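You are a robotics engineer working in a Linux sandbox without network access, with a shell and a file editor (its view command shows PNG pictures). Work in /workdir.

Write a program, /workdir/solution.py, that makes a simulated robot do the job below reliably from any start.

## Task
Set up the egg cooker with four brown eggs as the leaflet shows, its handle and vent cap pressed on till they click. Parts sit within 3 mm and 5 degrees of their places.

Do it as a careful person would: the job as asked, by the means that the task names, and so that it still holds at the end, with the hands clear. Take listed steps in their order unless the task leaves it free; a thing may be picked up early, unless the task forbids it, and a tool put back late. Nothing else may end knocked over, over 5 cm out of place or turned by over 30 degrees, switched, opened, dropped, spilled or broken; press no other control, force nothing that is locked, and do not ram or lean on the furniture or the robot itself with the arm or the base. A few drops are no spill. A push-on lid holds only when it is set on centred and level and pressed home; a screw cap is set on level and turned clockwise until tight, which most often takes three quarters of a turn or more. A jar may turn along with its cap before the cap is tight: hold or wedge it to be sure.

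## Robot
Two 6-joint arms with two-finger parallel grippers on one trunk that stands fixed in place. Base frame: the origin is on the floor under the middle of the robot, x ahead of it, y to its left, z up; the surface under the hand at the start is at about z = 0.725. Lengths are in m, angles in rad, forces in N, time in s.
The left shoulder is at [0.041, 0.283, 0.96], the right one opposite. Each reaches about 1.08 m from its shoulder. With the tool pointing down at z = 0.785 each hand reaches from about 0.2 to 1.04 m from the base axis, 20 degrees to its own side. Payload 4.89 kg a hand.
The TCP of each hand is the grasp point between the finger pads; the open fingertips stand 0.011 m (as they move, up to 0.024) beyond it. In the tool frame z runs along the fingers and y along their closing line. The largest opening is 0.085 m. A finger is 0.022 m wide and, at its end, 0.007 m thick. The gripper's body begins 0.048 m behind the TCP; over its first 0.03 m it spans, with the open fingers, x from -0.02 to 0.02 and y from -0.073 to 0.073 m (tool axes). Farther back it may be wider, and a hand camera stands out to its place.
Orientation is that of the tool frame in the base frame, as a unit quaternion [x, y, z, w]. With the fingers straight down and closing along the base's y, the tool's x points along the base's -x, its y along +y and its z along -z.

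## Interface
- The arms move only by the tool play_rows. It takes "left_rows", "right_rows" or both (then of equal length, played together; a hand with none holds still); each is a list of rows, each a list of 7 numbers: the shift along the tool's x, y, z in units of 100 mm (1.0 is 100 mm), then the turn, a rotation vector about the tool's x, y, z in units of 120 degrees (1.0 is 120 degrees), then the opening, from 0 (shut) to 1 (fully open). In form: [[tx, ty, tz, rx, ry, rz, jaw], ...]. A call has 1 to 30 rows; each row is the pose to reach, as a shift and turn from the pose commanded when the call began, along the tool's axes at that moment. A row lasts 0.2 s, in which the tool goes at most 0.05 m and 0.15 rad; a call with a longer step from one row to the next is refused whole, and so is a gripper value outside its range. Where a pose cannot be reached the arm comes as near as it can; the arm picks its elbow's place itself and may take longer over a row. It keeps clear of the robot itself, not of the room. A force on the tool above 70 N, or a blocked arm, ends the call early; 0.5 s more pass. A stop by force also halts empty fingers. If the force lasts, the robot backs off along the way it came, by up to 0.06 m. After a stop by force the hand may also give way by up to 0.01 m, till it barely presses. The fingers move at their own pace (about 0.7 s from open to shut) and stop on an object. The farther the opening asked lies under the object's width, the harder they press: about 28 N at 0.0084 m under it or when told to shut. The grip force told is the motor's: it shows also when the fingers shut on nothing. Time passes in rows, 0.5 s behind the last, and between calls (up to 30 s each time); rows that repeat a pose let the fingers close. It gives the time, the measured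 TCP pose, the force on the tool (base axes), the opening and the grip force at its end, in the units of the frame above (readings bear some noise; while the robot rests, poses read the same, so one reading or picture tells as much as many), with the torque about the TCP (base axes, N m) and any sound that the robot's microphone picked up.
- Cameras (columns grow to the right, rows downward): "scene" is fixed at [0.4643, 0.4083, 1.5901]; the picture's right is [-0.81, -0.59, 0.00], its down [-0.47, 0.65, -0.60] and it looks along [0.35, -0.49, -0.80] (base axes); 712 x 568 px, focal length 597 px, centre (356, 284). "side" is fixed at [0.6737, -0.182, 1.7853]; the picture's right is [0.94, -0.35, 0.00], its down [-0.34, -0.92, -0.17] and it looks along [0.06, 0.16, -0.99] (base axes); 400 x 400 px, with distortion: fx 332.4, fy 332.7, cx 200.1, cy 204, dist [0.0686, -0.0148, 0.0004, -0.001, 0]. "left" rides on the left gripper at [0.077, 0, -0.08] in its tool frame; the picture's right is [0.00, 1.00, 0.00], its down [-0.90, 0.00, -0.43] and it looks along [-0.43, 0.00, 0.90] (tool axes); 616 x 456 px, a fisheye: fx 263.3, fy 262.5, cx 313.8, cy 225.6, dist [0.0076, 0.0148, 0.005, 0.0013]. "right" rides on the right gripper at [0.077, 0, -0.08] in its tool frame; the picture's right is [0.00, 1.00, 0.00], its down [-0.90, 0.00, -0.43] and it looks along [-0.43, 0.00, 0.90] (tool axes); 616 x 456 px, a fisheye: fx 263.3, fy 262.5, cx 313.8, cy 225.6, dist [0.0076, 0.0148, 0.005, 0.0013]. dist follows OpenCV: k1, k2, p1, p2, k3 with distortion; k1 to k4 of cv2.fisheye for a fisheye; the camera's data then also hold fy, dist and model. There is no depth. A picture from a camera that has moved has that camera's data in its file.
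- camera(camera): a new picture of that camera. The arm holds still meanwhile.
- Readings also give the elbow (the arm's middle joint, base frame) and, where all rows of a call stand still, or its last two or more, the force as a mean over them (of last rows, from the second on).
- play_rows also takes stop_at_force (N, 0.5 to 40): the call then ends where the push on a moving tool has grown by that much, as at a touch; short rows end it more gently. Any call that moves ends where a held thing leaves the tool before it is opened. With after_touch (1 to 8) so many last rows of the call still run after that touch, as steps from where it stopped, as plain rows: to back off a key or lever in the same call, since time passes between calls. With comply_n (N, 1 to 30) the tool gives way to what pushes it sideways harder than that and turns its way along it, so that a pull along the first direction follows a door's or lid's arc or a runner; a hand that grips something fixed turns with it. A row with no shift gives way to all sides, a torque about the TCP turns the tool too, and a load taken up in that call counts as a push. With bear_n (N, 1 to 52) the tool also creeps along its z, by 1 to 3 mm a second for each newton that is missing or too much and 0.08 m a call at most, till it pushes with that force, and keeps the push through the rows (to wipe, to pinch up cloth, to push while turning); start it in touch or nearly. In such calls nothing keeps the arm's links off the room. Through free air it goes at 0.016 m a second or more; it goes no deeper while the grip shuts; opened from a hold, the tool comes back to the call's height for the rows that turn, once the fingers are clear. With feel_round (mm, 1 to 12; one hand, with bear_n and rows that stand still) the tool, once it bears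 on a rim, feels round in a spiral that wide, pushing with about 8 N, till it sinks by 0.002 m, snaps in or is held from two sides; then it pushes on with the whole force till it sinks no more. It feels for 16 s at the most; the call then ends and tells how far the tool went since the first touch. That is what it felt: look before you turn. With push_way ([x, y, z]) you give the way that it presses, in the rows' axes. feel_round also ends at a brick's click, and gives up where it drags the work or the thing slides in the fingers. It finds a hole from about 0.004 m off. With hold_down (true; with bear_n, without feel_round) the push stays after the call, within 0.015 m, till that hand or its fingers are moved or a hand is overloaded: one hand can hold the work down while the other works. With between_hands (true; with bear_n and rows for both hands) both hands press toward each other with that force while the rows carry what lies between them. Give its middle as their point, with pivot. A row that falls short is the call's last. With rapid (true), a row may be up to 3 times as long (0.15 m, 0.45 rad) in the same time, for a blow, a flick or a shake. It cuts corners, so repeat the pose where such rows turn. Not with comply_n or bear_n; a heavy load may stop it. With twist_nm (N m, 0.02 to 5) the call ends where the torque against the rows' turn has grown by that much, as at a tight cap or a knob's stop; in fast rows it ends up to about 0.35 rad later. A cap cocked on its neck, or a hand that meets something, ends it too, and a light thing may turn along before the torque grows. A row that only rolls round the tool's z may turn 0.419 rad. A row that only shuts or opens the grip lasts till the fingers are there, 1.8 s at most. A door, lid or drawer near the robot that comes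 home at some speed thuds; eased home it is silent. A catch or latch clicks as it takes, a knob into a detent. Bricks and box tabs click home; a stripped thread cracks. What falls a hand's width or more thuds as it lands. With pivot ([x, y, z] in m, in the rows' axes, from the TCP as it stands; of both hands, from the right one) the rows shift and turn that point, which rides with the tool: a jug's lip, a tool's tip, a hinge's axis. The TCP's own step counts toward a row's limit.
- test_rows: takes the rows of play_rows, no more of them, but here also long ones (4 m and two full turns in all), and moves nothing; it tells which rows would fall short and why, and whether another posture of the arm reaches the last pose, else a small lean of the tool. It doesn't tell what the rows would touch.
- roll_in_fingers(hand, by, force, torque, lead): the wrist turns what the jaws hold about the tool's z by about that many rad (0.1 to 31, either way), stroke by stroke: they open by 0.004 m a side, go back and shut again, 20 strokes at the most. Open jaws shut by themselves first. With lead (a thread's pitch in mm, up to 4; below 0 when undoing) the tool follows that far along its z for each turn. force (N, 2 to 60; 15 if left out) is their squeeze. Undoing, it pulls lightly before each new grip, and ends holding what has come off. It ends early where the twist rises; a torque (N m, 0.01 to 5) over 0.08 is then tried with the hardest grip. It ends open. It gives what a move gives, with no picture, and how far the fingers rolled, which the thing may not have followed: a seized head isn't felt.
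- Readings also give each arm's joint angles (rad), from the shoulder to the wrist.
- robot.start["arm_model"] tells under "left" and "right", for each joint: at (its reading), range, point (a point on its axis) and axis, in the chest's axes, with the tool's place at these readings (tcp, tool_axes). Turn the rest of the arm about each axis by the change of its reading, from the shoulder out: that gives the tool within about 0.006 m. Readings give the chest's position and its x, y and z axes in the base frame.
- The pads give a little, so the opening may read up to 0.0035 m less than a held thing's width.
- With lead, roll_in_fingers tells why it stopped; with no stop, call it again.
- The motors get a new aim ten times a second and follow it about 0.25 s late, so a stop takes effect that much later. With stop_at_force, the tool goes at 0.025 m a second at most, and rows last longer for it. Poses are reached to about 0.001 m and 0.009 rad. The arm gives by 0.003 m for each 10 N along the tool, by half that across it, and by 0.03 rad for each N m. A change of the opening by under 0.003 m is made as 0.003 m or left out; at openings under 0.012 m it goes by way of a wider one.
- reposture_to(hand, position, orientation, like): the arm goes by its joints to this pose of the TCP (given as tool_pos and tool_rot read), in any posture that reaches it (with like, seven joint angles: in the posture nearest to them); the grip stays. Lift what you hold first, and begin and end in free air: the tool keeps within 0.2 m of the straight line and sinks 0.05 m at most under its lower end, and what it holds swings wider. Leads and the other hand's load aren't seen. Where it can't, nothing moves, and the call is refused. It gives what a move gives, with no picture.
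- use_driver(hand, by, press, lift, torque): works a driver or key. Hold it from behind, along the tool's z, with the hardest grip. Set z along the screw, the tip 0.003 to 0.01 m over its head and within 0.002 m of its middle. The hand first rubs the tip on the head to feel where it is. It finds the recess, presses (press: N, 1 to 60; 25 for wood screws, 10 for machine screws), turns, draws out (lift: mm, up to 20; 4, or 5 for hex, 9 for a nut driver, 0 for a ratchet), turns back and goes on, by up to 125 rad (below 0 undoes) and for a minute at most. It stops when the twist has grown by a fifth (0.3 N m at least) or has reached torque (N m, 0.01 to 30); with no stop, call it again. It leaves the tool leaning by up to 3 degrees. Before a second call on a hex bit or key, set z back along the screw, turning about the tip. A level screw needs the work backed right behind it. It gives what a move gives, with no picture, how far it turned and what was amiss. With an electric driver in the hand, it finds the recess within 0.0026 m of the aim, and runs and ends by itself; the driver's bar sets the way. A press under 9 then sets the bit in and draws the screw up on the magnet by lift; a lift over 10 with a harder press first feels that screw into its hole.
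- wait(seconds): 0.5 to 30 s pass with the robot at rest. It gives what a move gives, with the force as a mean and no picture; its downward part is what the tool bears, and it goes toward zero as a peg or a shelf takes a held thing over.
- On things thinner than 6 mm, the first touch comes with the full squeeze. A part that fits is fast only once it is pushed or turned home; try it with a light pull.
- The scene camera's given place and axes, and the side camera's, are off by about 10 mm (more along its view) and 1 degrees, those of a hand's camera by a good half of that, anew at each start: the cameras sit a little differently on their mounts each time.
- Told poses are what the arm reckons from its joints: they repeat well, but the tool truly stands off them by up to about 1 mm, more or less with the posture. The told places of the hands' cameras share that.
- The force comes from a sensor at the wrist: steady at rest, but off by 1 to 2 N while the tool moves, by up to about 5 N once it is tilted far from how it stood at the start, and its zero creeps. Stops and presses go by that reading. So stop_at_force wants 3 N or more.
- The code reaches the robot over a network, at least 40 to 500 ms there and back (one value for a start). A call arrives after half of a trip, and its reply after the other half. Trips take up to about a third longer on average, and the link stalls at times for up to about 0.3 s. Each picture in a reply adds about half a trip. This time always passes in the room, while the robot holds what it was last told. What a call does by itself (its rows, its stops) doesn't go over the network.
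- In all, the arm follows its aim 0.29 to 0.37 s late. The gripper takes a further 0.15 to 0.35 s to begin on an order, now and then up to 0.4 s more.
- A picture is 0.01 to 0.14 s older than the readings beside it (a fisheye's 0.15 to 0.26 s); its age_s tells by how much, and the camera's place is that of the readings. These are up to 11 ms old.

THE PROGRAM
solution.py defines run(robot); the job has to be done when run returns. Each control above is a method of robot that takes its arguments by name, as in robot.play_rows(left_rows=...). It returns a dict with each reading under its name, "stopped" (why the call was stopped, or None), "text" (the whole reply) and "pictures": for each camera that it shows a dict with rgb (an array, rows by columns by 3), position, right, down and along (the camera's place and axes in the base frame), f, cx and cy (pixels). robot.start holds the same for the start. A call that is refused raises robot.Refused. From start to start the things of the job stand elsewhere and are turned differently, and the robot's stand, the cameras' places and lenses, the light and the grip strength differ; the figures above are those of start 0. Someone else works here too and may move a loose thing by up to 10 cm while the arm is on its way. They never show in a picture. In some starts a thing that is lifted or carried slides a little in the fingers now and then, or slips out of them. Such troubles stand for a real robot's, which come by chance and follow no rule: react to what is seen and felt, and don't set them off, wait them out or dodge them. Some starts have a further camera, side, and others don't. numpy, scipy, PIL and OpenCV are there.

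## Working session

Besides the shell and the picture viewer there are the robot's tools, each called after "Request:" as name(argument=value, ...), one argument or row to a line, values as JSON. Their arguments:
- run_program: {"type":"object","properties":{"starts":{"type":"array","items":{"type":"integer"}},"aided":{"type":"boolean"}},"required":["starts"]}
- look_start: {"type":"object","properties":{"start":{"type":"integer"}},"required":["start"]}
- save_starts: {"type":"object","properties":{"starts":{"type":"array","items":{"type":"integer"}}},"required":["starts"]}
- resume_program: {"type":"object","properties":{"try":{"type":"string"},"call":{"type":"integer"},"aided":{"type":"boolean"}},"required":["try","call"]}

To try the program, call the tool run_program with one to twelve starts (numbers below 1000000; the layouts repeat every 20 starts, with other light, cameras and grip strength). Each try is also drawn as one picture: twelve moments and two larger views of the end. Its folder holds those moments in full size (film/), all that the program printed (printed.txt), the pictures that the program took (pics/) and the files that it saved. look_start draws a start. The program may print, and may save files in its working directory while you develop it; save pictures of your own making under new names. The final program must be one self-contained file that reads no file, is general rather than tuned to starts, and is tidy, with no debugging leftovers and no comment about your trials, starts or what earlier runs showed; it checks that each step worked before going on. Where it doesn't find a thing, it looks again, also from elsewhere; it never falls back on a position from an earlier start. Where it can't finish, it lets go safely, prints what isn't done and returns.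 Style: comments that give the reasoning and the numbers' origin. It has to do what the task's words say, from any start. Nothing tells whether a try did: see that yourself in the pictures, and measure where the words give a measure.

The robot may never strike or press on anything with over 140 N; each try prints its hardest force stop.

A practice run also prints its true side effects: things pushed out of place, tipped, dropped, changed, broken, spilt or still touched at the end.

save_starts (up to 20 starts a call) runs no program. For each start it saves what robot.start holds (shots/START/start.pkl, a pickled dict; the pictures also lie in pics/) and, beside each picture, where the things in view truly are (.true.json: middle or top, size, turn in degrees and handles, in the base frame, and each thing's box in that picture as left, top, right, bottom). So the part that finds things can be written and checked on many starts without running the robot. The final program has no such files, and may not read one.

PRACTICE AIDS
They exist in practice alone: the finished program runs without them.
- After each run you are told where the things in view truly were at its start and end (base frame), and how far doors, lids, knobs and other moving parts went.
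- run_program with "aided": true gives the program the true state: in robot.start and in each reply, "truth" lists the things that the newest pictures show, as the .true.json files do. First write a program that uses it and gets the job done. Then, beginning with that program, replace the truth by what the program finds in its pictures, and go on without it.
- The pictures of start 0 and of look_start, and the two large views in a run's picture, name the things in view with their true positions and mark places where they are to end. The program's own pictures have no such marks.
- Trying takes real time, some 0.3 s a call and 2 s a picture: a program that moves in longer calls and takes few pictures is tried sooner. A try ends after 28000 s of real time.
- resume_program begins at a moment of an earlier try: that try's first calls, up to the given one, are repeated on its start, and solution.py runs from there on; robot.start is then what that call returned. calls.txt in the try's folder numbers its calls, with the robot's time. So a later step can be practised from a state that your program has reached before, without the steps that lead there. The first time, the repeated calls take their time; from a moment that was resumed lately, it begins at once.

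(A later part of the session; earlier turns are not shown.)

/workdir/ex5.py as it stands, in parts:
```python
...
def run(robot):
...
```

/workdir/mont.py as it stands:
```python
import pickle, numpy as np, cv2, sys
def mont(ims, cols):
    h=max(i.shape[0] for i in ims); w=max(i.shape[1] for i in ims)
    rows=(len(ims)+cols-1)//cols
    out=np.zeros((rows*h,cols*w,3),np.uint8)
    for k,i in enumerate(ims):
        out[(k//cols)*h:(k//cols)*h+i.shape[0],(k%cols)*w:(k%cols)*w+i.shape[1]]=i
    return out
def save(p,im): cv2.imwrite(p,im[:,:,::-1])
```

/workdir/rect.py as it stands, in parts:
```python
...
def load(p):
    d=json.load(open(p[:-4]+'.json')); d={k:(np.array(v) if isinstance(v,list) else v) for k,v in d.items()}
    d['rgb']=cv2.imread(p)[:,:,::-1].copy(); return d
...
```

View /workdir/v/show2.png

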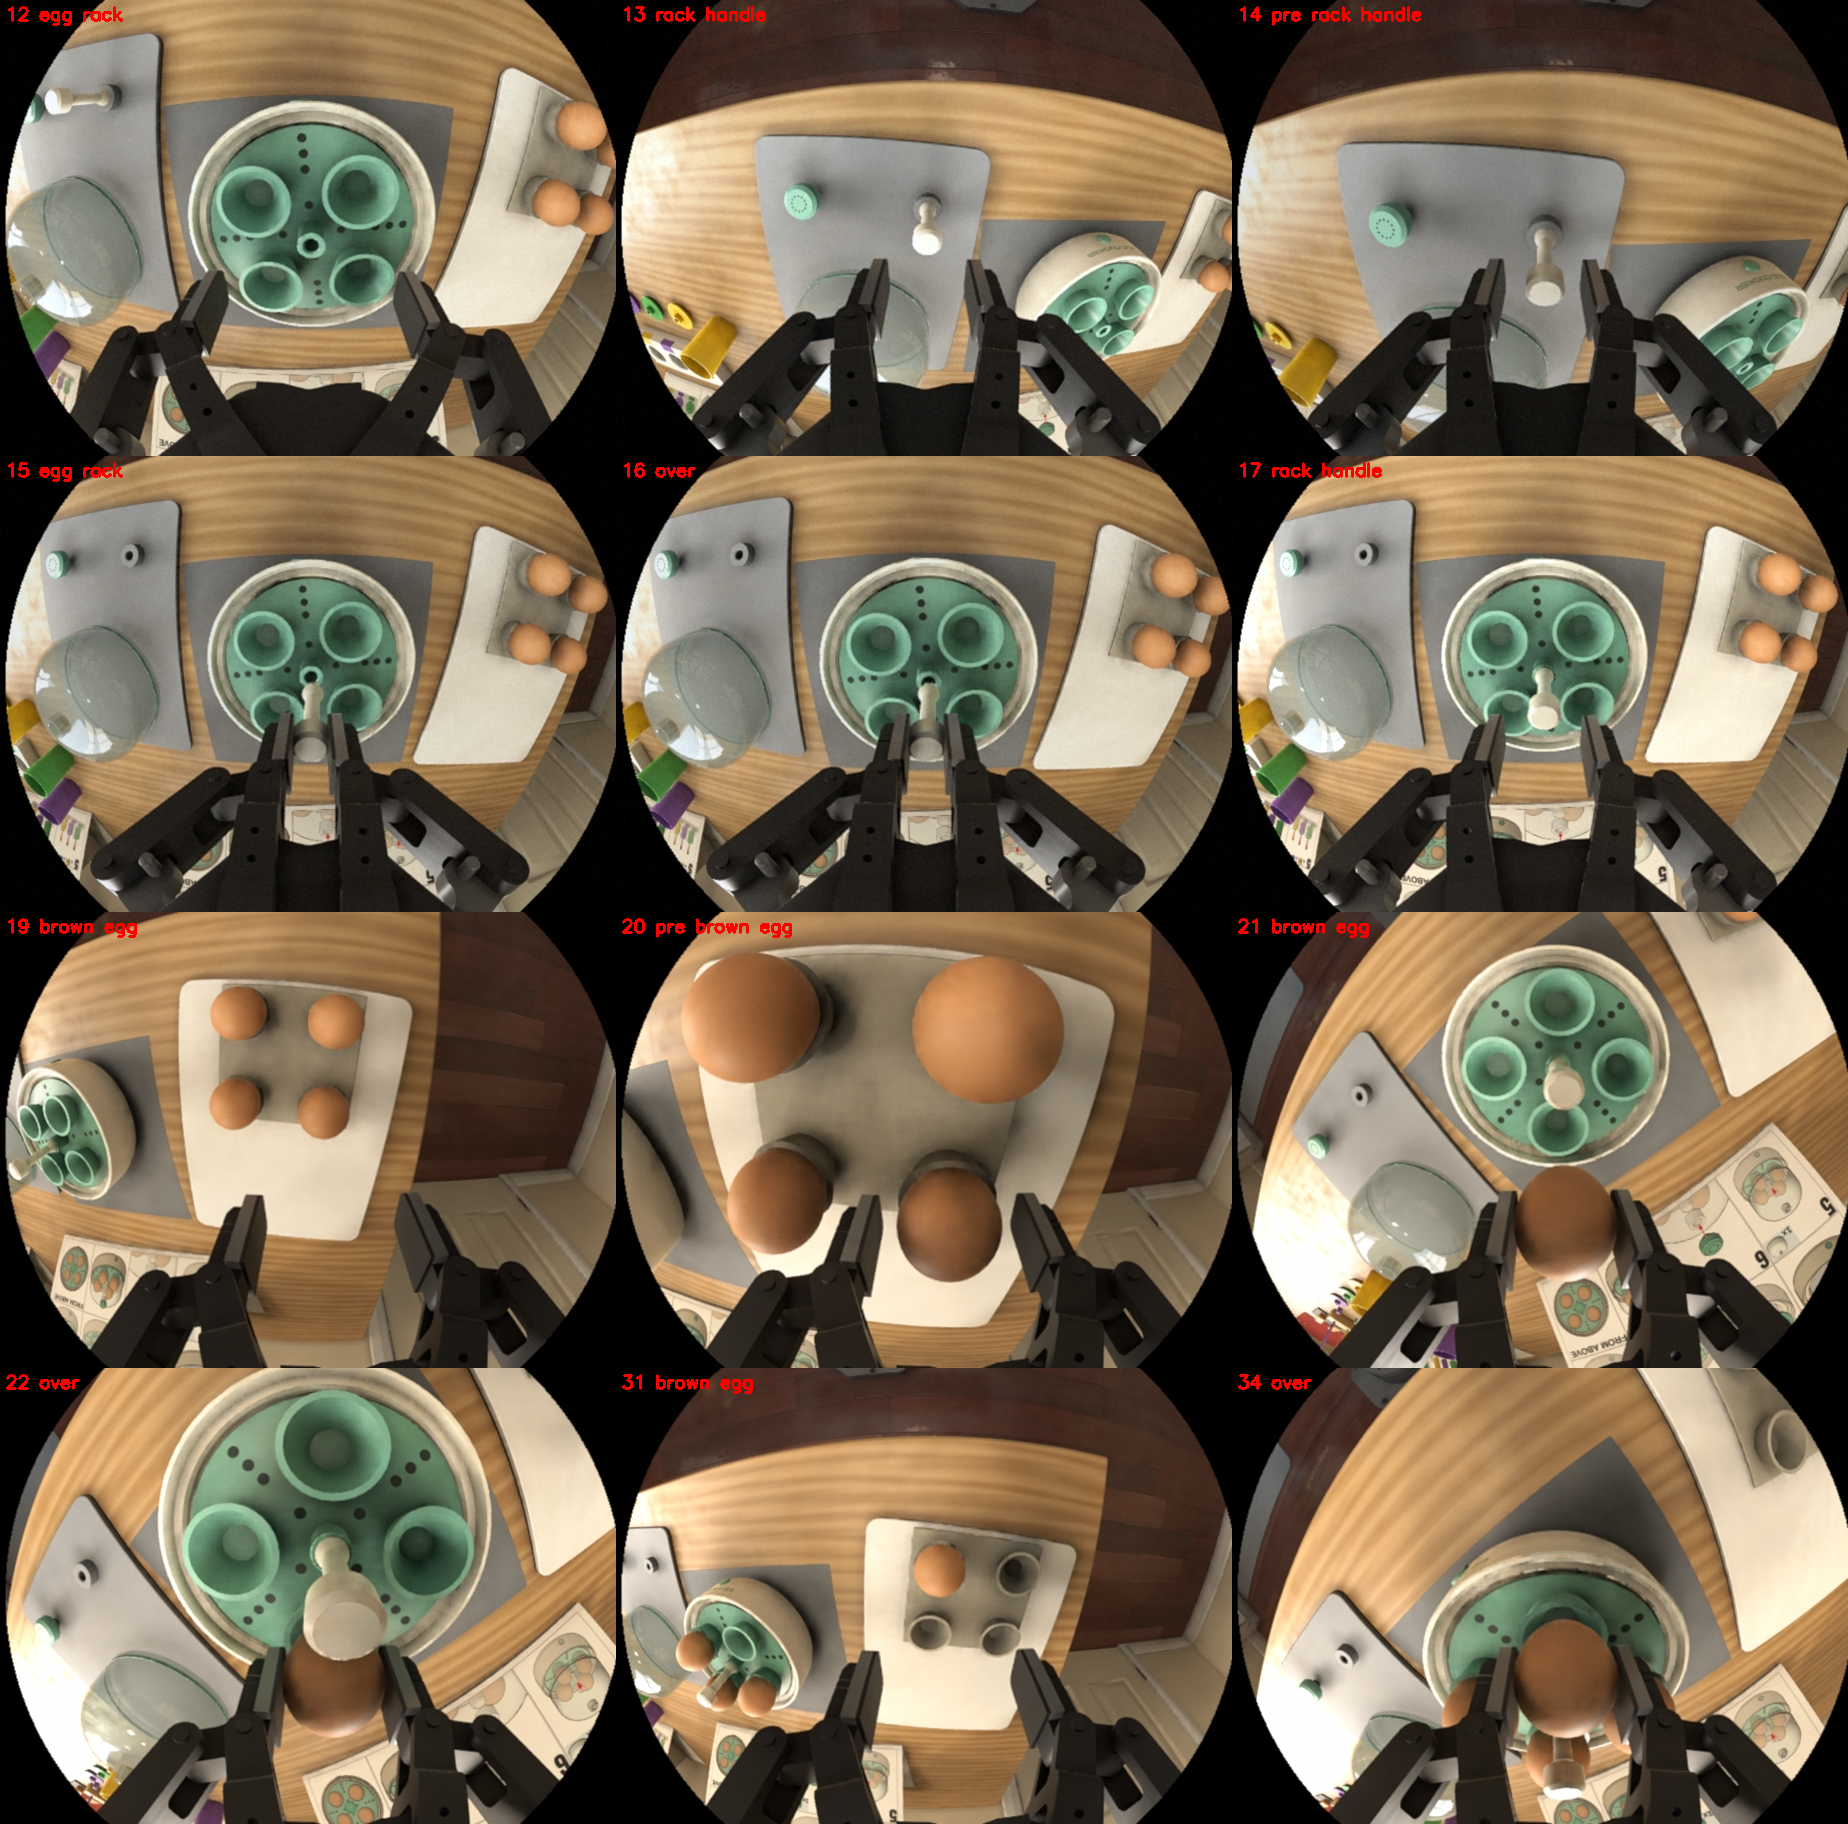

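View /workdir/v/show3.png

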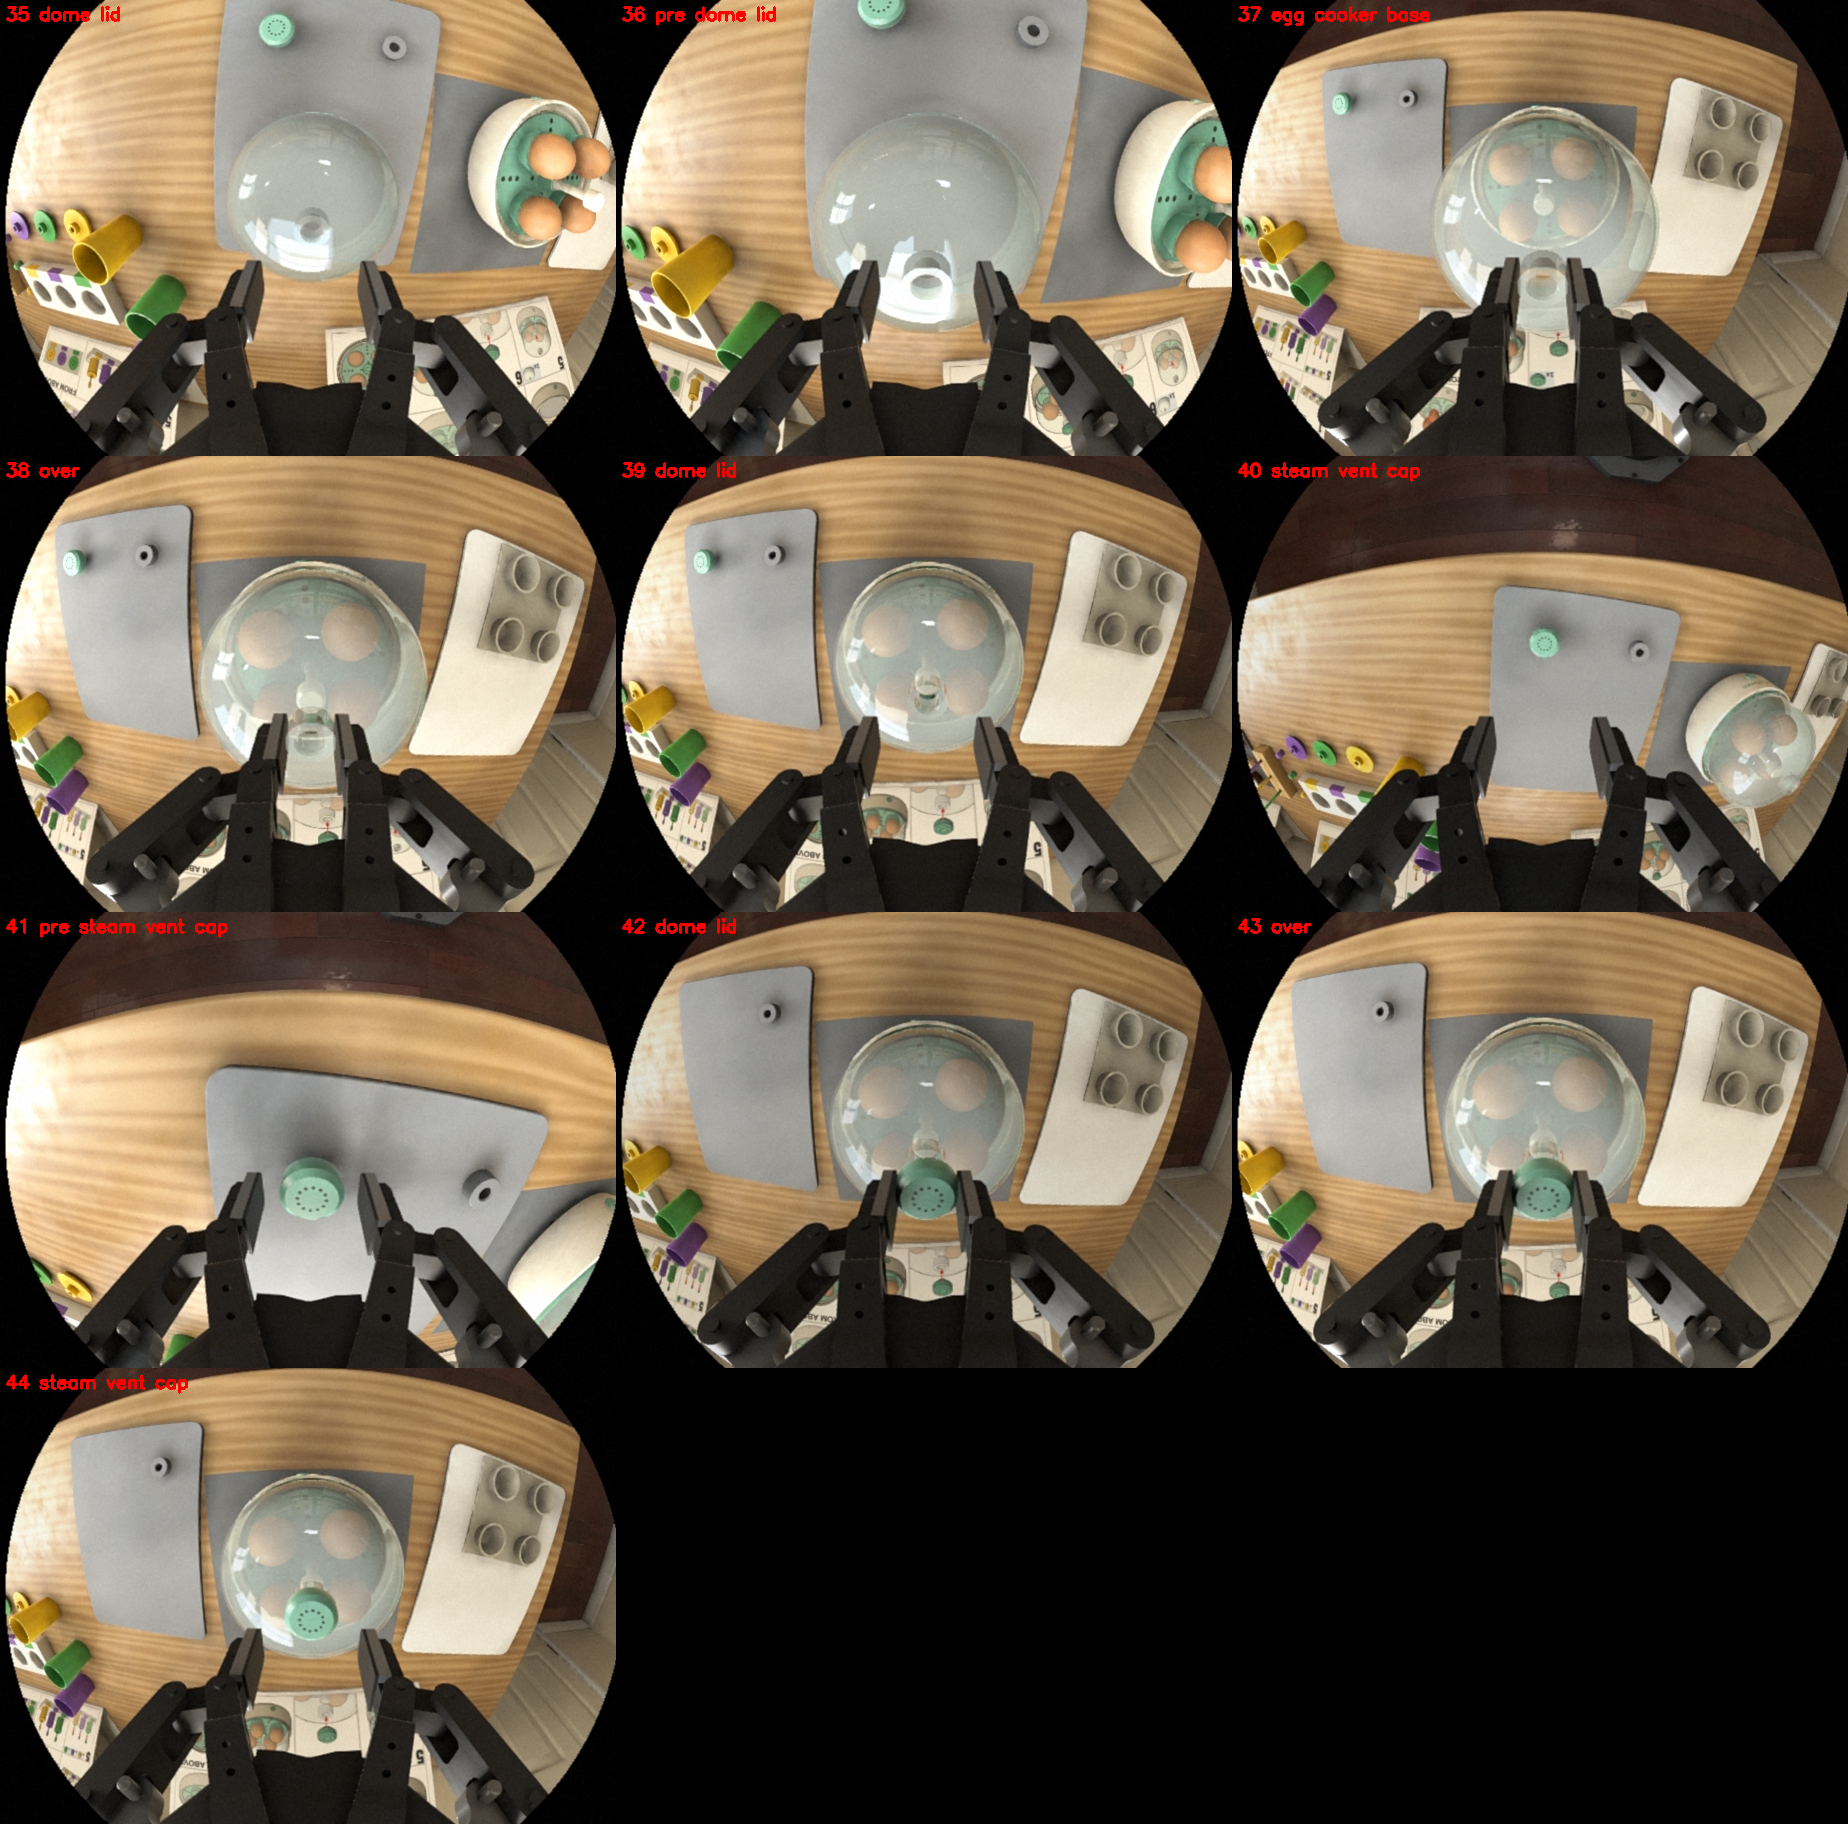

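```bash
cd /workdir && cat rz.py | head -60; python3 - <<'E'
import pickle
L=pickle.load(open('runs/009_start21/log.pkl','rb'))
print({k:v for k,v in L[3]['pic'].items() if k!='rgb'})
for t in L[3]['truth']: print(t)
E
cat shots/3/pics/000_scene.true.json 2>/dev/null | head -c 900; ls shots/3 shots/3/pics
```

```text
from cal1 import *
def calib(run):
    L=pickle.load(open(f'runs/{run}/log.pkl','rb'))
    X={'left':np.load(f'runs/{run}/calL.npy'),'right':np.load(f'runs/{run}/calR.npy')}
    for e in L: e['c']=corr(e['pic'],X[e['side']])
    return L,X
def sideview(c,p,z0,w,h,res):
    d=np.array(p)-c['position']; d[2]=0; d/=np.linalg.norm(d); ex=np.cross(d,[0,0,1])
    im=plane(c,[p[0],p[1],z0],ex,[0,0,-1],w,h,res).copy()
    for k in range(-20,21):
        u=int(round(w/2+k*0.01/res)); cv2.line(im,(u,0),(u,8),(255,0,0),1); cv2.line(im,(u,h-8),(u,h),(255,0,0),1)
    for z in np.arange(0.70,1.0,0.01):
        v=int(round(h/2-(z-z0)/res)); cv2.line(im,(0,v),(10,v),(255,0,0),1); cv2.putText(im,f'{z:.2f}',(12,v+4),0,0.4,(255,0,0),1)
    return im
def rzmap(views,p,rs,zs,n=120):
    a=np.arange(n)*2*np.pi/n
    tot=np.zeros((len(zs),len(rs)))
    for c in views:
        g=cv2.GaussianBlur(np.log(c['rgb'].astype(np.float32)+20),(0,0),0.6)
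        G=np.sqrt((cv2.Sobel(g,-1,1,0)**2+cv2.Sobel(g,-1,0,1)**2).sum(2))
        G=np.minimum(G,np.percentile(G,93)); dark=cv2.dilate((c['rgb'].max(2)<35).astype(np.uint8),np.ones((9,9)))>0; G[dark]=np.median(G)
        for i,z in enumerate(zs):
            P=np.stack([p[0]+rs[:,None]*np.cos(a),p[1]+rs[:,None]*np.sin(a),np.full((len(rs),n),z)],-1)
            uv=proj(c,P).astype(np.float32); tot[i]+=cv2.remap(G,uv[...,0],uv[...,1],cv2.INTER_LINEAR).mean(1)
    return tot
def show(tot,rs,zs,sc,n=14):
    t=(tot-tot.min())/(tot.max()-tot.min()); im=cv2.applyColorMap((t*255).astype(np.uint8),cv2.COLORMAP_TURBO)[::-1,:,::-1]
    im=cv2.resize(im,None,fx=sc,fy=sc,interpolation=cv2.INTER_NEAREST)
    mx=(tot==ndi.maximum_filter(tot,(9,5))); pk=sorted([(t[i,j],rs[j],zs[i],i,j) for i,j in zip(*np.nonzero(mx))],reverse=True)[:n]
    for s,r,z,i,j in pk:
        cv2.putText(im,f'{r*1e3:.1f},{z*1e3:.1f}',(j*sc-20,(len(zs)-1-i)*sc),0,0.45,(255,255,255),1)
    print([(round(float(s),2),round(float(r)*1e3,2),round(float(z)*1e3,2)) for s,r,z,_,_ in pk])
    return im
def centre(views,p,rs,zs):
    from scipy.optimize import minimize
    f=lambda q:-np.sort(rzmap(views,q*1e-3,rs,zs,60).ravel())[-5:].mean()
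    q=np.array(p[:2])*1e3
    return minimize(f,q,method='Nelder-Mead',options=dict(initial_simplex=[q,q+[1,0],q+[0,1]],xatol=0.05,fatol=1,maxfev=40)).x*1e-3
{'position': array([0.8064, 0.2137, 0.929 ]), 'right': array([ 0.1246,  0.9922, -0.0042]), 'down': array([ 0.8972, -0.1109,  0.4274]), 'along': array([ 0.4236, -0.057 , -0.904 ]), 'f': 263.3, 'cx': 313.8, 'cy': 225.6, 'fy': 262.5, 'dist': array([0.0076, 0.0148, 0.005 , 0.0013]), 'model': 'fisheye', 'age_s': 0.221}
{'name': 'egg cooker base', 'centre': [0.787, -0.035, 0.757], 'size': [0.171, 0.171, 0.064], 'yaw': -84.0, 'tilt': 0, 'foot_top_z': [0.725, 0.789]}
{'name': 'egg rack', 'centre': [0.881, 0.205, 0.745], 'size': [0.144, 0.144, 0.024], 'yaw': -97.0, 'tilt': 0, 'foot_top_z': [0.733, 0.757]}
{'name': 'brown egg', 'centre': [0.695, 0.275, 0.767], 'size': [0.043, 0.043, 0.057], 'yaw': -97.0, 'tilt': 0, 'foot_top_z': [0.738, 0.795]}
{'name': 'brown egg', 'centre': [0.77, 0.266, 0.767], 'size': [0.043, 0.043, 0.057], 'yaw': -97.0, 'tilt': 0, 'foot_top_z': [0.738, 0.795]}
{'name': 'brown egg', 'centre': [0.687, 0.2, 0.767], 'size': [0.043, 0.043, 0.057], 'yaw': -97.0, 'tilt': 0, 'foot_top_z': [0.738, 0.795]}
{'name': 'brown egg', 'centre': [0.761, 0.191, 0.767], 'size': [0.043, 0.043, 0.057], 'yaw': -97.0, 'tilt': 0, 'foot_top_z': [0.738, 0.795]}
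{'name': 'dome lid', 'centre': [0.826, -0.293, 0.786], 'size': [0.159, 0.159, 0.106], 'yaw': -96.0, 'tilt': 0, 'foot_top_z': [0.733, 0.839]}
{'name': 'rack handle', 'centre': [0.678, -0.217, 0.769], 'size': [0.019, 0.019, 0.068], 'yaw': -96.0, 'tilt': 0, 'foot_top_z': [0.735, 0.803]}
{'name': 'steam vent cap', 'centre': [0.667, -0.326, 0.745], 'size': [0.032, 0.032, 0.024], 'yaw': -96.0, 'tilt': 0, 'foot_top_z': [0.733, 0.757]}
{'name': 'white prep board', 'centre': [0.808, 0.224, 0.741], 'size': [0.22, 0.3, 0.032], 'yaw': -97.0, 'tilt': 0, 'foot_top_z': [0.725, 0.757]}
{'name': 'grey prep board', 'centre': [0.766, -0.286, 0.735], 'size': [0.22, 0.3, 0.02], 'yaw': -96.0, 'tilt': 0, 'foot_top_z': [0.725, 0.745]}
{'name': 'egg cooker leaflet', 'centre': [1.124, -0.058, 0.858], 'size': [0.42, 0.193, 0.265], 'yaw': -86.0, 'tilt': 0, 'foot_top_z': [0.725, 0.99]}
{'name': 'yellow beaker', 'centre': [0.885, -0.55, 0.769], 'size': [0.06, 0.058, 0.088], 'yaw': -90.0, 'tilt': 0, 'foot_top_z': [0.725, 0.813]}
{"time_s": 0.0, "things": [{"name": "egg cooker base", "centre": [0.821, -0.061, 0.757], "size": [0.171, 0.171, 0.064], "yaw": -79.0, "tilt": 0, "foot_top_z": [0.725, 0.789], "box": [250, 270, 356, 373]}, {"name": "egg rack", "centre": [0.893, 0.183, 0.745], "size": [0.144, 0.144, 0.024], "yaw": -91.0, "tilt": 0, "foot_top_z": [0.733, 0.757], "box": [203, 426, 302, 523]}, {"name": "brown egg", "centre": [0.702, 0.235, 0.767], "size": [0.043, 0.043, 0.057], "yaw": -91.0, "tilt": 0, "foot_top_z": [0.738, 0.795], "box": [372, 479, 403, 513]}, {"name": "brown egg", "centre": [0.777, 0.233, 0.767], "size": [0.043, 0.043, 0.057], "yaw": -91.0, "tilt": 0, "foot_top_z": [0.738, 0.795], "box": [317, 479, 348, 513]}, {"name": "brown egg", "centre": [0.7, 0.16, 0.767], "size": [0.043, 0.043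, 0.057], "yaw": -91.0, "tilt": 0, "foot_top_z": [0.738, 0.795], "box": [370, 428, 400, 460]}, {"name": "brownshots/3:
pics
start.pkl

shots/3/pics:
000_left.json
000_left.png
000_left.true.json
000_right.json
000_right.png
000_right.true.json
000_scene.json
000_scene.png
000_scene.true.json
000_side.json
000_side.png
000_side.true.json
```

```bash
cd /workdir && mkdir -p src && cat > src/a_view.py <<'E'
import cv2
import numpy as np
from scipy import ndimage
from scipy.optimize import least_squares
from scipy.spatial.transform import Rotation

MM = 1e-3
DEG = np.pi / 180
UP = np.array([0.0, 0.0, 1.0])


# ---------------------------------------------------------------- geometry

def unit(v):
    return v / np.maximum(np.linalg.norm(v, axis=-1, keepdims=True), 1e-12)


def turn(rotvec):
    return Rotation.from_rotvec(rotvec).as_matrix()


def heading(azimuth):
    return np.array([np.cos(azimuth), np.sin(azimuth), 0.0])


def wrap(angle, period=2 * np.pi):
    return (angle + period / 2) % period - period / 2


def swing(a, b):
    """The shortest turn that takes direction a to direction b."""
    normal = np.cross(a, b)
    return turn(unit(normal) * np.arctan2(np.linalg.norm(normal), a @ b))


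def apart(p, q):
    """Distance of two points as seen from above."""
    return float(np.hypot(p[0] - q[0], p[1] - q[1]))


class Pose:
    """Place and turn of a frame. A part's frame has its origin at the foot of its axis."""

    def __init__(self, p, R=np.eye(3)):
        self.p, self.R = np.array(p, float), np.array(R, float)

    def __call__(self, points):
        return np.asarray(points) @ self.R.T + self.p

    def __matmul__(self, other):
        return Pose(self(other.p), self.R @ other.R)

    def inverse(self):
        return Pose(-self.p @ self.R, self.R.T)

    def at(self, height):
        return self.p + height * self.axis

    def shifted(self, shift):
        return Pose(self.p + shift, self.R)

    def moved(self, step, pivot):
        """Shifted by step[:3] and turned by the rotation vector step[3:] about pivot."""
        R = turn(step[3:])
        return Pose(pivot + R @ (self.p - pivot) + step[:3], R @ self.R)

    @property
    def axis(self):
        return self.R[:, 2]

    @property
    def tilt(self):
        return float(np.arccos(np.clip(self.R[2, 2], -1, 1)))

    @property
    def yaw(self):
        return float(np.arctan2(self.R[1, 0], self.R[0, 0]))


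# ---------------------------------------------------------------- pictures

def camera_axes(picture):
    """The camera's told axes as the columns of a proper rotation."""
    told = np.array([picture['right'], picture['down'], picture['along']], float)
    return Rotation.from_matrix(told.T).as_matrix()


def finger_reach(gap):
    """How far the fingertips stand beyond the TCP at an opening (measured by touching the table)."""
    return np.interp(gap / MM, [0, 17, 32, 43, 52, 65, 85], [24, 24, 23.3, 22, 20.7, 17.7, 11]) * MM


def sample(image, uv):
    """Bilinear lookup of an image at an array of pixel places."""
    flat = uv.reshape(-1, 2).astype(np.float32)
    width = 4096  # cv2.remap takes no more than 32767 rows or columns
    grid = np.zeros((-(-len(flat) // width) * width, 2), np.float32)
    grid[:len(flat)] = flat
    out = cv2.remap(image, grid.reshape(-1, width, 2), None, cv2.INTER_LINEAR, borderMode=cv2.BORDER_REPLICATE)
    return out.reshape(len(grid), -1)[:len(flat)].reshape(uv.shape[:-1] + image.shape[2:])


class View:
    """A picture of a hand's fisheye camera, with the pose and opening that the tool had."""

    def __init__(self, picture, tool, mount, gap):
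        self.picture, self.tool, self.gap = picture, tool, gap
        self.camera = tool @ mount
        # In logarithms a step across an edge hardly depends on exposure or colour cast;
        # the 16 keeps the grain of dark places from blowing up.
        self.log = np.log(cv2.GaussianBlur(picture['rgb'].astype(np.float32), (0, 0), 0.6) + 16)

    def project(self, points, camera=None):
        camera, pic = camera or self.camera, self.picture
        q = (points - camera.p) @ camera.R
        radius = np.maximum(np.hypot(q[..., 0], q[..., 1]), 1e-12)
        angle = np.arctan2(radius, q[..., 2])
        k, a2 = pic['dist'], angle * angle
        scale = angle * (1 + a2 * (k[0] + a2 * (k[1] + a2 * (k[2] + a2 * k[3])))) / radius
        return np.stack([pic['cx'] + pic['f'] * q[..., 0] * scale, pic['cy'] + pic['fy'] * q[..., 1] * scale], -1)

    def in_frame(self, uv):
        """True where a pixel lies inside the picture and inside the fisheye's image circle."""
        rows, columns = self.log.shape[:2]
        off_centre = np.hypot(uv[..., 0] - self.picture['cx'], uv[..., 1] - self.picture['cy'])
        return (uv[..., 1] > 4) & (uv[..., 1] < rows - 5) & (off_centre < columns / 2 - 14)

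    def behind_gripper(self, points):
        """True where the line of sight to a point passes through the fingers or the gripper's body."""
        to_tool = self.tool.inverse()
        eye = to_tool(self.camera.p)
        ray = to_tool(points) - eye
        ray = np.where(np.abs(ray) < 1e-9, 1e-9, ray)
        half, tip = self.gap / 2, finger_reach(self.gap)
        # Boxes round pad, finger and body: sizes from the task's text, with 1 to 2 mm to spare.
        boxes = [((-0.0125, half - 0.001, tip - 0.045), (0.0125, half + 0.012, tip + 0.001)),
                 ((-0.020, half - 0.003, tip - 0.075), (0.020, half + 0.022, tip - 0.030)),
                 ((-0.022, half, tip - 0.090), (0.022, 0.075, tip - 0.050)),
                 ((-0.038, 0.0, -0.15), (0.038, 0.075, -0.055))]
        hidden = np.zeros(ray.shape[:-1], bool)
        for low, high in boxes:
            for mirror in (np.array([1, 1, 1]), np.array([1, -1, 1])):
                a, b = (low * mirror - eye) / ray, (high * mirror - eye) / ray
                enter, leave = np.minimum(a, b).max(-1), np.maximum(a, b).min(-1)
                hidden |= (enter < leave) & (enter < 1) & (leave > 0)
        return hidden

    def sees(self, points):
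        return self.in_frame(self.project(points)) & ~self.behind_gripper(points)


# ---------------------------------------------------------------- the rack's dots

# The rack's plate has four rows of dark steam holes; radii and heights measured in pictures.
DOT_HEIGHT = 4.3 * MM
DOTS = np.array([r * MM * heading(k * np.pi / 2) + DOT_HEIGHT * UP for k in range(4) for r in (20, 44, 54, 64)])


def greenness(log):
    return log[..., 1] - 0.8 * log[..., 0] - 0.2 * log[..., 2]


def dark_spots(view, plane, half):
    """Round dark spots on green within a square of a plane, as complex numbers in that plane."""
    pitch = 0.5 * MM
    ticks = np.arange(-half, half, pitch)
    grid = plane(np.stack([*np.meshgrid(ticks, ticks), np.zeros((len(ticks),) * 2)], -1))
    flat = sample(view.log, view.project(grid))
    green = np.ascontiguousarray(flat[..., 1])
    # Difference of Gaussians matched to the holes' 2.2 mm radius.
    dark = cv2.GaussianBlur(green, (0, 0), 4.5) - cv2.GaussianBlur(green, (0, 0), 2.5)
    peaks = (dark == ndimage.maximum_filter(dark, 9)) & (dark > 0.035)
    peaks &= cv2.GaussianBlur(greenness(flat), (0, 0), 7) > 0.08
    peaks[:2] = peaks[-2:] = peaks[:, :2] = peaks[:, -2:] = False
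    spots = []
    for row, column in zip(*np.nonzero(peaks)):
        d = dark[row - 2:row + 3:2, column - 2:column + 3:2].astype(float)
        mixed = (d[0, 0] + d[2, 2] - d[0, 2] - d[2, 0]) / 4
        curve = np.array([[d[1, 0] + d[1, 2] - 2 * d[1, 1], mixed], [mixed, d[0, 1] + d[2, 1] - 2 * d[1, 1]]])
        sharp, blunt = np.linalg.eigvalsh(curve)
        if blunt < sharp / 2.2 < 0 and view.sees(grid[row, column]):
            dx, dy = -np.linalg.solve(curve, [d[1, 2] - d[1, 0], d[2, 1] - d[0, 1]]) * pitch
            spots.append(complex(ticks[column] + dx, ticks[row] + dy))
    return np.array(spots)


def match_dots(view, guess, reach, least):
    """Finds the rack's dots with its middle within reach of guess.

    Gives the rack's rough pose, the matched model dots and their pixels, or None if under `least` match.
    """
    plane = Pose(guess.at(DOT_HEIGHT), guess.R)
    spots = dark_spots(view, plane, reach + 0.075)
    if len(spots) < least:
        return None
    model = DOTS[:, 0] + 1j * DOTS[:, 1]
    # Trial placings spot = a * dot + b: the guess itself, and any two spots taken as neighbours in a row.
    trials = [(1 + 0j, 0j)]
    for s in spots:
        for t in spots:
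            for inner, outer in ((44, 64), (44, 54), (54, 64), (20, 44)):
                a = (t - s) / ((outer - inner) * MM)
                if 0.86 < abs(a) < 1.16:
                    a *= 1j ** -round(np.angle(a) / (np.pi / 2))
                    trials.append((a, s - unit(np.array([(t - s).real, (t - s).imag])) @ [1, 1j] * abs(a) * inner * MM))
    best = None
    for a, b in trials:
        for tolerance in (4 * MM, 3 * MM, 2 * MM):
            distance = np.abs((a * model + b)[:, None] - spots)
            hit = distance.min(1) < tolerance
            found = spots[distance.argmin(1)[hit]]
            if hit.sum() < 3:
                break
            a, b = np.polyfit(model[hit], found, 1)
        else:
            score = hit.sum() - np.abs(a * model[hit] + b - found).mean() / MM
            if hit.sum() >= least and abs(b) < reach and 0.86 < abs(a) < 1.16 and (best is None or score > best[0]):
                best = score, a, b, hit, found
    if best is None:
        return None
    _, a, b, hit, found = best
    pixels = view.project(plane(np.stack([found.real, found.imag, 0 * found.real], -1)))
    return guess @ Pose([b.real, b.imag, 0], turn(UP * np.angle(a))), DOTS[hit], pixels


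def fit_dots(view, guess, reach, spread, least=7):
    """The rack's pose from its dots; spread holds the prior's six deviations (shifts, then turns)."""
    match = match_dots(view, guess, reach, least)
    if match is None:
        return None
    rough, dots, pixels = match

    def misfit(x):
        pose = rough.moved(x * spread, rough.p)
        return np.r_[(view.project(pose(dots)) - pixels).ravel() / 0.3, x]  # 0.3 px: noise of a dot's middle

    x = least_squares(misfit, np.zeros(6), loss='soft_l1').x
    return rough.moved(x * spread, rough.p) if np.median(np.abs(misfit(x)[:-6])) < 3 else None


def calibrate(views, mount, rack):
    """The camera's true mount, from views of the resting rack that were taken with different turns of the hand.

    Turning the hand about its axis doesn't tell the camera's height; that follows from the rack's known height.
    Gives the mount and the rack's pose, or None if the views don't agree (as when the rack was moved meanwhile).
    """
    matches = [match_dots(view, rack, 0.04, 8) for view in views]
    if any(match is None for match in matches):
        return None
    spread = np.r_[[6 * MM] * 3, [0.7 * DEG] * 3, 0.05, 0.05, 0.2 * MM, 0.1 * DEG, 0.1 * DEG, 0.3]

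    def unpack(x):
        return mount.moved((x * spread)[:6], mount.p), rack.moved((x * spread)[6:], rack.p)

    def misfit(x):
        trial_mount, trial_rack = unpack(x)
        errors = [view.project(trial_rack(dots), view.tool @ trial_mount) - pixels
                  for view, (_, dots, pixels) in zip(views, matches)]
        return np.r_[np.concatenate(errors).ravel() / 0.3, x]

    x = least_squares(misfit, np.zeros(12), loss='soft_l1').x
    return unpack(x) if np.percentile(np.abs(misfit(x)[:-12]), 80) < 4 else None
E
cat > dev.py <<'E'
import glob,pickle,os,time,sys
for f in sorted(glob.glob('src/[ab]_*.py')): exec(compile(open(f).read(),f,'exec'))
from mont import mont,save
np.set_printoptions(precision=2,suppress=True,linewidth=200)
c,s=np.cos(np.radians(25.7)),np.sin(np.radians(25.7))
NOM=Pose([0.077,0,-0.08],np.array([[0,1,0],[-c,0,-s],[-s,0,c]]).T)
def mkview(e,mount):
    v=View(e['pic'],Pose(e['p'],camera_axes(e['pic'])@NOM.R.T),mount,e['gap']); v.e=e; return v
def tr(e,name,near=None):
    T=[t for t in e['truth'] if t['name']==name]
    if not T: return None
    near=e['p'] if near is None else near
    return min(T,key=lambda t:np.linalg.norm(np.array(t['centre'])-near))
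def tpose(t):
    return Pose([*t['centre'][:2],(t['foot_top_z'][0]+t['centre'][2]-t['size'][2]/2)/2],turn(UP*np.radians(t['yaw']+90)))
def loadrun(run,verbose=False):
    L=pickle.load(open(run+'/log.pkl','rb')); f=run+'/cal.pkl'
    if os.path.exists(f) and not verbose: M={k:Pose(*v) for k,v in pickle.load(open(f,'rb')).items()}
    else:
        M={}
        for side in ('left','right'):
            E=[e for e in L if e['tag']=='egg rack' and e['side']==side and e['p'][2]<0.9][:3]
            if len(E)<3: continue
            t=tpose(tr(E[0],'egg rack')); t.p[2]=0.733 if side=='left' else 0.775
            t0=time.time(); V=[mkview(e,NOM) for e in E]; r=calibrate(V,NOM,t)
            if r is None: print(run,side,'FAILED',[m and len(m[1]) for m in [match_dots(v,t,0.04,8) for v in V]]); continue
            M[side]=r[0]
            if verbose:
                V=[mkview(e,r[0]) for e in E]
                P=[fit_dots(v,r[1],0.02,np.array([.01,.01,.01,.1,.1,.1])) for v in V]
                print(run[5:],side,(r[0].p-NOM.p)*1e3,Rotation.from_matrix(r[0].R@NOM.R.T).as_rotvec()/DEG,'rack',(r[1].p-t.p)*1e3,round((r[1].yaw-t.yaw)/DEG,1),'views',np.abs([(p.p-r[1].p)*1e3 for p in P]).max(0),round(max(p.tilt for p in P)/DEG,2),round(time.time()-t0,1))
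        pickle.dump({k:(v.p,v.R) for k,v in M.items()},open(f,'wb'))
    return [mkview(e,M[e['side']]) for e in L if e['side'] in M]
RUNS=sorted(glob.glob('runs/00[89]*'))
E
python3 -c "
from dev import *
for r in RUNS: loadrun(r,True)
"
```

```text
008_start10 left [ 1.6  -5.43 -2.51] [0.02 0.14 0.11] rack [ 0.23 -0.03 -0.  ] 0.5 views [0.04 0.03 0.12] 0.44 1.0
008_start10 right [  5.88  -4.91 -12.36] [ 0.32 -0.08  0.08] rack [-0.81  0.21 -0.  ] -0.3 views [0.07 0.03 0.07] 0.25 0.5
008_start11 left [10.41  3.15 -5.89] [-0.87  0.36 -0.06] rack [-0.25 -0.11 -0.  ] 1.0 views [0.14 0.06 0.44] 0.35 0.4
008_start11 right [  2.54   2.31 -14.1 ] [ 0.41 -0.4  -0.03] rack [-0.31 -0.06 -0.01] -0.1 views [0.1  0.06 0.2 ] 0.33 0.4
008_start13 left [ 7.22 -3.2   1.04] [ 0.06 -0.29 -0.08] rack [-0.34 -0.41 -0.  ] 0.2 views [0.11 0.07 0.28] 0.38 0.4
008_start13 right [ 1.45 -3.21 -4.36] [-0.93  0.22 -0.1 ] rack [-0.18 -0.39 -0.01] 1.3 views [0.02 0.08 0.2 ] 0.36 0.4
008_start17 left [-1.79  5.72 -3.45] [ 0.19 -0.06  0.11] rack [-0.35  0.08  0.  ] 0.5 views [0.1  0.11 0.17] 1.4 0.5
008_start17 right [ 7.57  0.17 -1.17] [ 0.06  0.44 -0.02] rack [-0.46  0.23 -0.  ] -0.3 views [0.06 0.01 0.09] 0.2 0.4
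008_start18 left [ 1.2   2.   -6.79] [ 0.25  0.04 -0.06] rack [-0.04  0.14 -0.01] -0.6 views [0.04 0.06 0.19] 0.95 0.4
008_start18 right [-2.25  1.42 -3.5 ] [ 0.39 -0.1  -0.01] rack [-0.1 -0.5 -0. ] -0.0 views [0.12 0.06 0.27] 0.15 0.4
008_start3 left [-5.03  1.83 11.48] [-0.06 -0.12 -0.08] rack [0.24 0.52 0.01] -1.2 views [0.05 0.05 0.22] 0.36 0.4
008_start3 right [ 0.68  1.99 -1.13] [-0.33  0.35  0.13] rack [ 0.3   0.2  -0.01] -0.2 views [0.26 0.09 0.42] 0.52 0.4
008_start4 left [6.   7.89 1.98] [ 0.14  0.2  -0.27] rack [-0.25 -0.88  0.  ] 0.1 views [0.06 0.06 0.15] 0.7 0.4
008_start4 right [-0.65  5.29 -2.96] [-0.22  0.13 -0.06] rack [-0.26 -1.16 -0.  ] -0.3 views [0.06 0.03 0.13] 0.33 0.5
008_start5 left [0.61 6.28 2.34] [-0.18  0.34  0.02] rack [-0.06  0.17  0.  ] -0.4 views [0.05 0.06 0.18] 0.22 0.5
008_start5 right [  1.92  -0.04 -10.65] [0.31 0.26 0.05] rack [-0.19 -0.44 -0.01] -0.6 views [0.04 0.08 0.08] 0.53 0.4
008_start6 left [-0.98  4.7   0.06] [ 0.55  0.2  -0.07] rack [-0.14  0.49 -0.  ] -0.5 views [0.01 0.06 0.11] 0.83 0.4
008_start6 right [-3.89  0.07  0.32] [-0.19 -0.21  0.01] rack [ 0.24  0.22 -0.  ] -0.3 views [0.07 0.01 0.1 ] 0.22 0.4
008_start7 left [-7.31 -6.68 13.24] [ 0.12 -0.63 -0.14] rack [-0.24  0.08  0.01] -0.3 views [0.06 0.18 0.34] 0.46 0.4
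008_start7 right [1.53 4.81 1.28] [-0.63 -0.08 -0.13] rack [-0.02  0.22 -0.  ] 0.8 views [0.14 0.08 0.22] 0.33 0.4
009_start12 left [6.67 2.38 1.36] [-0.11 -0.17 -0.25] rack [-0.18  0.12  0.  ] 0.3 views [0.06 0.07 0.23] 0.56 0.5
009_start12 right [3.81 7.57 3.8 ] [-0.08  0.01  0.11] rack [-0.19  0.1  -0.  ] 0.6 views [0.04 0.1  0.05] 0.55 0.4
009_start14 left [5.56 2.34 5.96] [-0.04 -0.4   0.06] rack [-0.17 -0.2   0.01] -0.7 views [0.15 0.16 0.28] 0.7 0.4
009_start14 right [-1.57 -1.61  0.67] [-0.06 -0.76  0.12] rack [ 0.39 -0.29  0.  ] -0.2 views [0.15 0.07 0.34] 0.46 0.4
009_start16 left [ 1.42 -1.67 -4.15] [0.09 0.11 0.03] rack [ 0.46 -0.38 -0.01] -0.4 views [0.03 0.04 0.21] 0.48 0.5
009_start16 right [-3.42 -7.66 10.92] [-0.22  0.15  0.02] rack [0.83 1.16 0.  ] -0.6 views [0.1  0.05 0.22] 0.46 0.4
009_start19 left [ 2.78  3.59 -8.62] [-0.13  0.39 -0.1 ] rack [ 0.44  0.71 -0.  ] -0.2 views [0.08 0.01 0.3 ] 0.5 0.5
009_start19 right [-7.87  2.65  8.39] [ 0.42 -0.85 -0.1 ] rack [ 0.15 -0.56  0.  ] -0.7 views [0.05 0.04 0.26] 0.23 0.4
009_start20 left [-3.08 -2.05  1.64] [-0.34 -0.63  0.1 ] rack [ 0.05 -0.1   0.  ] 0.1 views [0.11 0.1  0.28] 1.05 0.5
009_start20 right [ 7.07  3.   -0.46] [-0.39  0.58 -0.15] rack [0.56 0.75 0.  ] 0.0 views [0.07 0.07 0.23] 0.44 0.5
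009_start21 left [-0.18 -6.6  14.24] [ 0.31 -0.5   0.22] rack [0.57 0.08 0.  ] 0.4 views [0.18 0.17 0.45] 0.49 0.4
009_start21 right [  3.65   0.79 -10.47] [-0.31  0.36 -0.08] rack [ 0.07  0.17 -0.  ] -0.4 views [0.08 0.08 0.17] 0.39 0.4
009_start22 left [ 5.67  1.06 -7.37] [-0.45 -0.38 -0.04] rack [-0.4   0.03 -0.  ] 0.1 views [0.1  0.03 0.34] 0.39 0.4
009_start22 right [ 5.32  5.48 -3.84] [-0.47  0.35 -0.06] rack [ 0.58 -0.43 -0.  ] 0.2 views [0.05 0.07 0.24] 0.24 0.4
009_start23 left [ 1.78 -5.66  1.03] [0.29 0.04 0.14] rack [0.44 0.23 0.  ] 0.1 views [0.03 0.04 0.08] 0.49 0.6
009_start23 right [ 0.52  3.2  -2.48] [-0.21 -0.15 -0.06] rack [ 0.1  -0.09 -0.  ] 0.4 views [0.08 0.04 0.2 ] 0.15 0.5
009_start24 left [  0.97 -11.37  -0.7 ] [0.06 0.64 0.03] rack [-0.43 -0.35 -0.  ] 0.6 views [0.1  0.03 0.16] 0.71 0.4
009_start24 right [-4.58 -1.38 -4.42] [ 0.12 -0.01 -0.05] rack [ 0.38 -0.04 -0.  ] -0.1 views [0.05 0.05 0.25] 0.21 0.4
009_start25 left [-3.46  5.49  8.11] [-0.16 -0.32 -0.05] rack [ 0.12 -0.24  0.  ] -0.4 views [0.03 0.02 0.15] 0.41 0.5
009_start25 right [-8.98  1.04  4.99] [-0.29  0.07  0.02] rack [-0.76  0.33  0.  ] 0.6 views [0.03 0.08 0.17] 0.32 0.4
009_start4 left [5.83 7.42 1.85] [-0.13  0.25 -0.07] rack [-0.26 -0.86  0.  ] -0.1 views [0.03 0.07 0.3 ] 0.62 0.4
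009_start4 right [-1.66  5.95 -3.38] [ 0.04  0.39 -0.11] rack [ 0.49 -1.01 -0.  ] -0.3 views [0.03 0.06 0.06] 0.35 0.3
009_start6 left [-0.9   4.49  0.07] [ 0.43  0.16 -0.  ] rack [-0.04  0.57  0.  ] -0.6 views [0.02 0.04 0.13] 0.53 0.5
009_start6 right [-4.13  0.89  0.3 ] [ 0.08 -0.13 -0.03] rack [ 0.31  0.19 -0.  ] 0.0 views [0.04 0.06 0.13] 0.25 0.4
```

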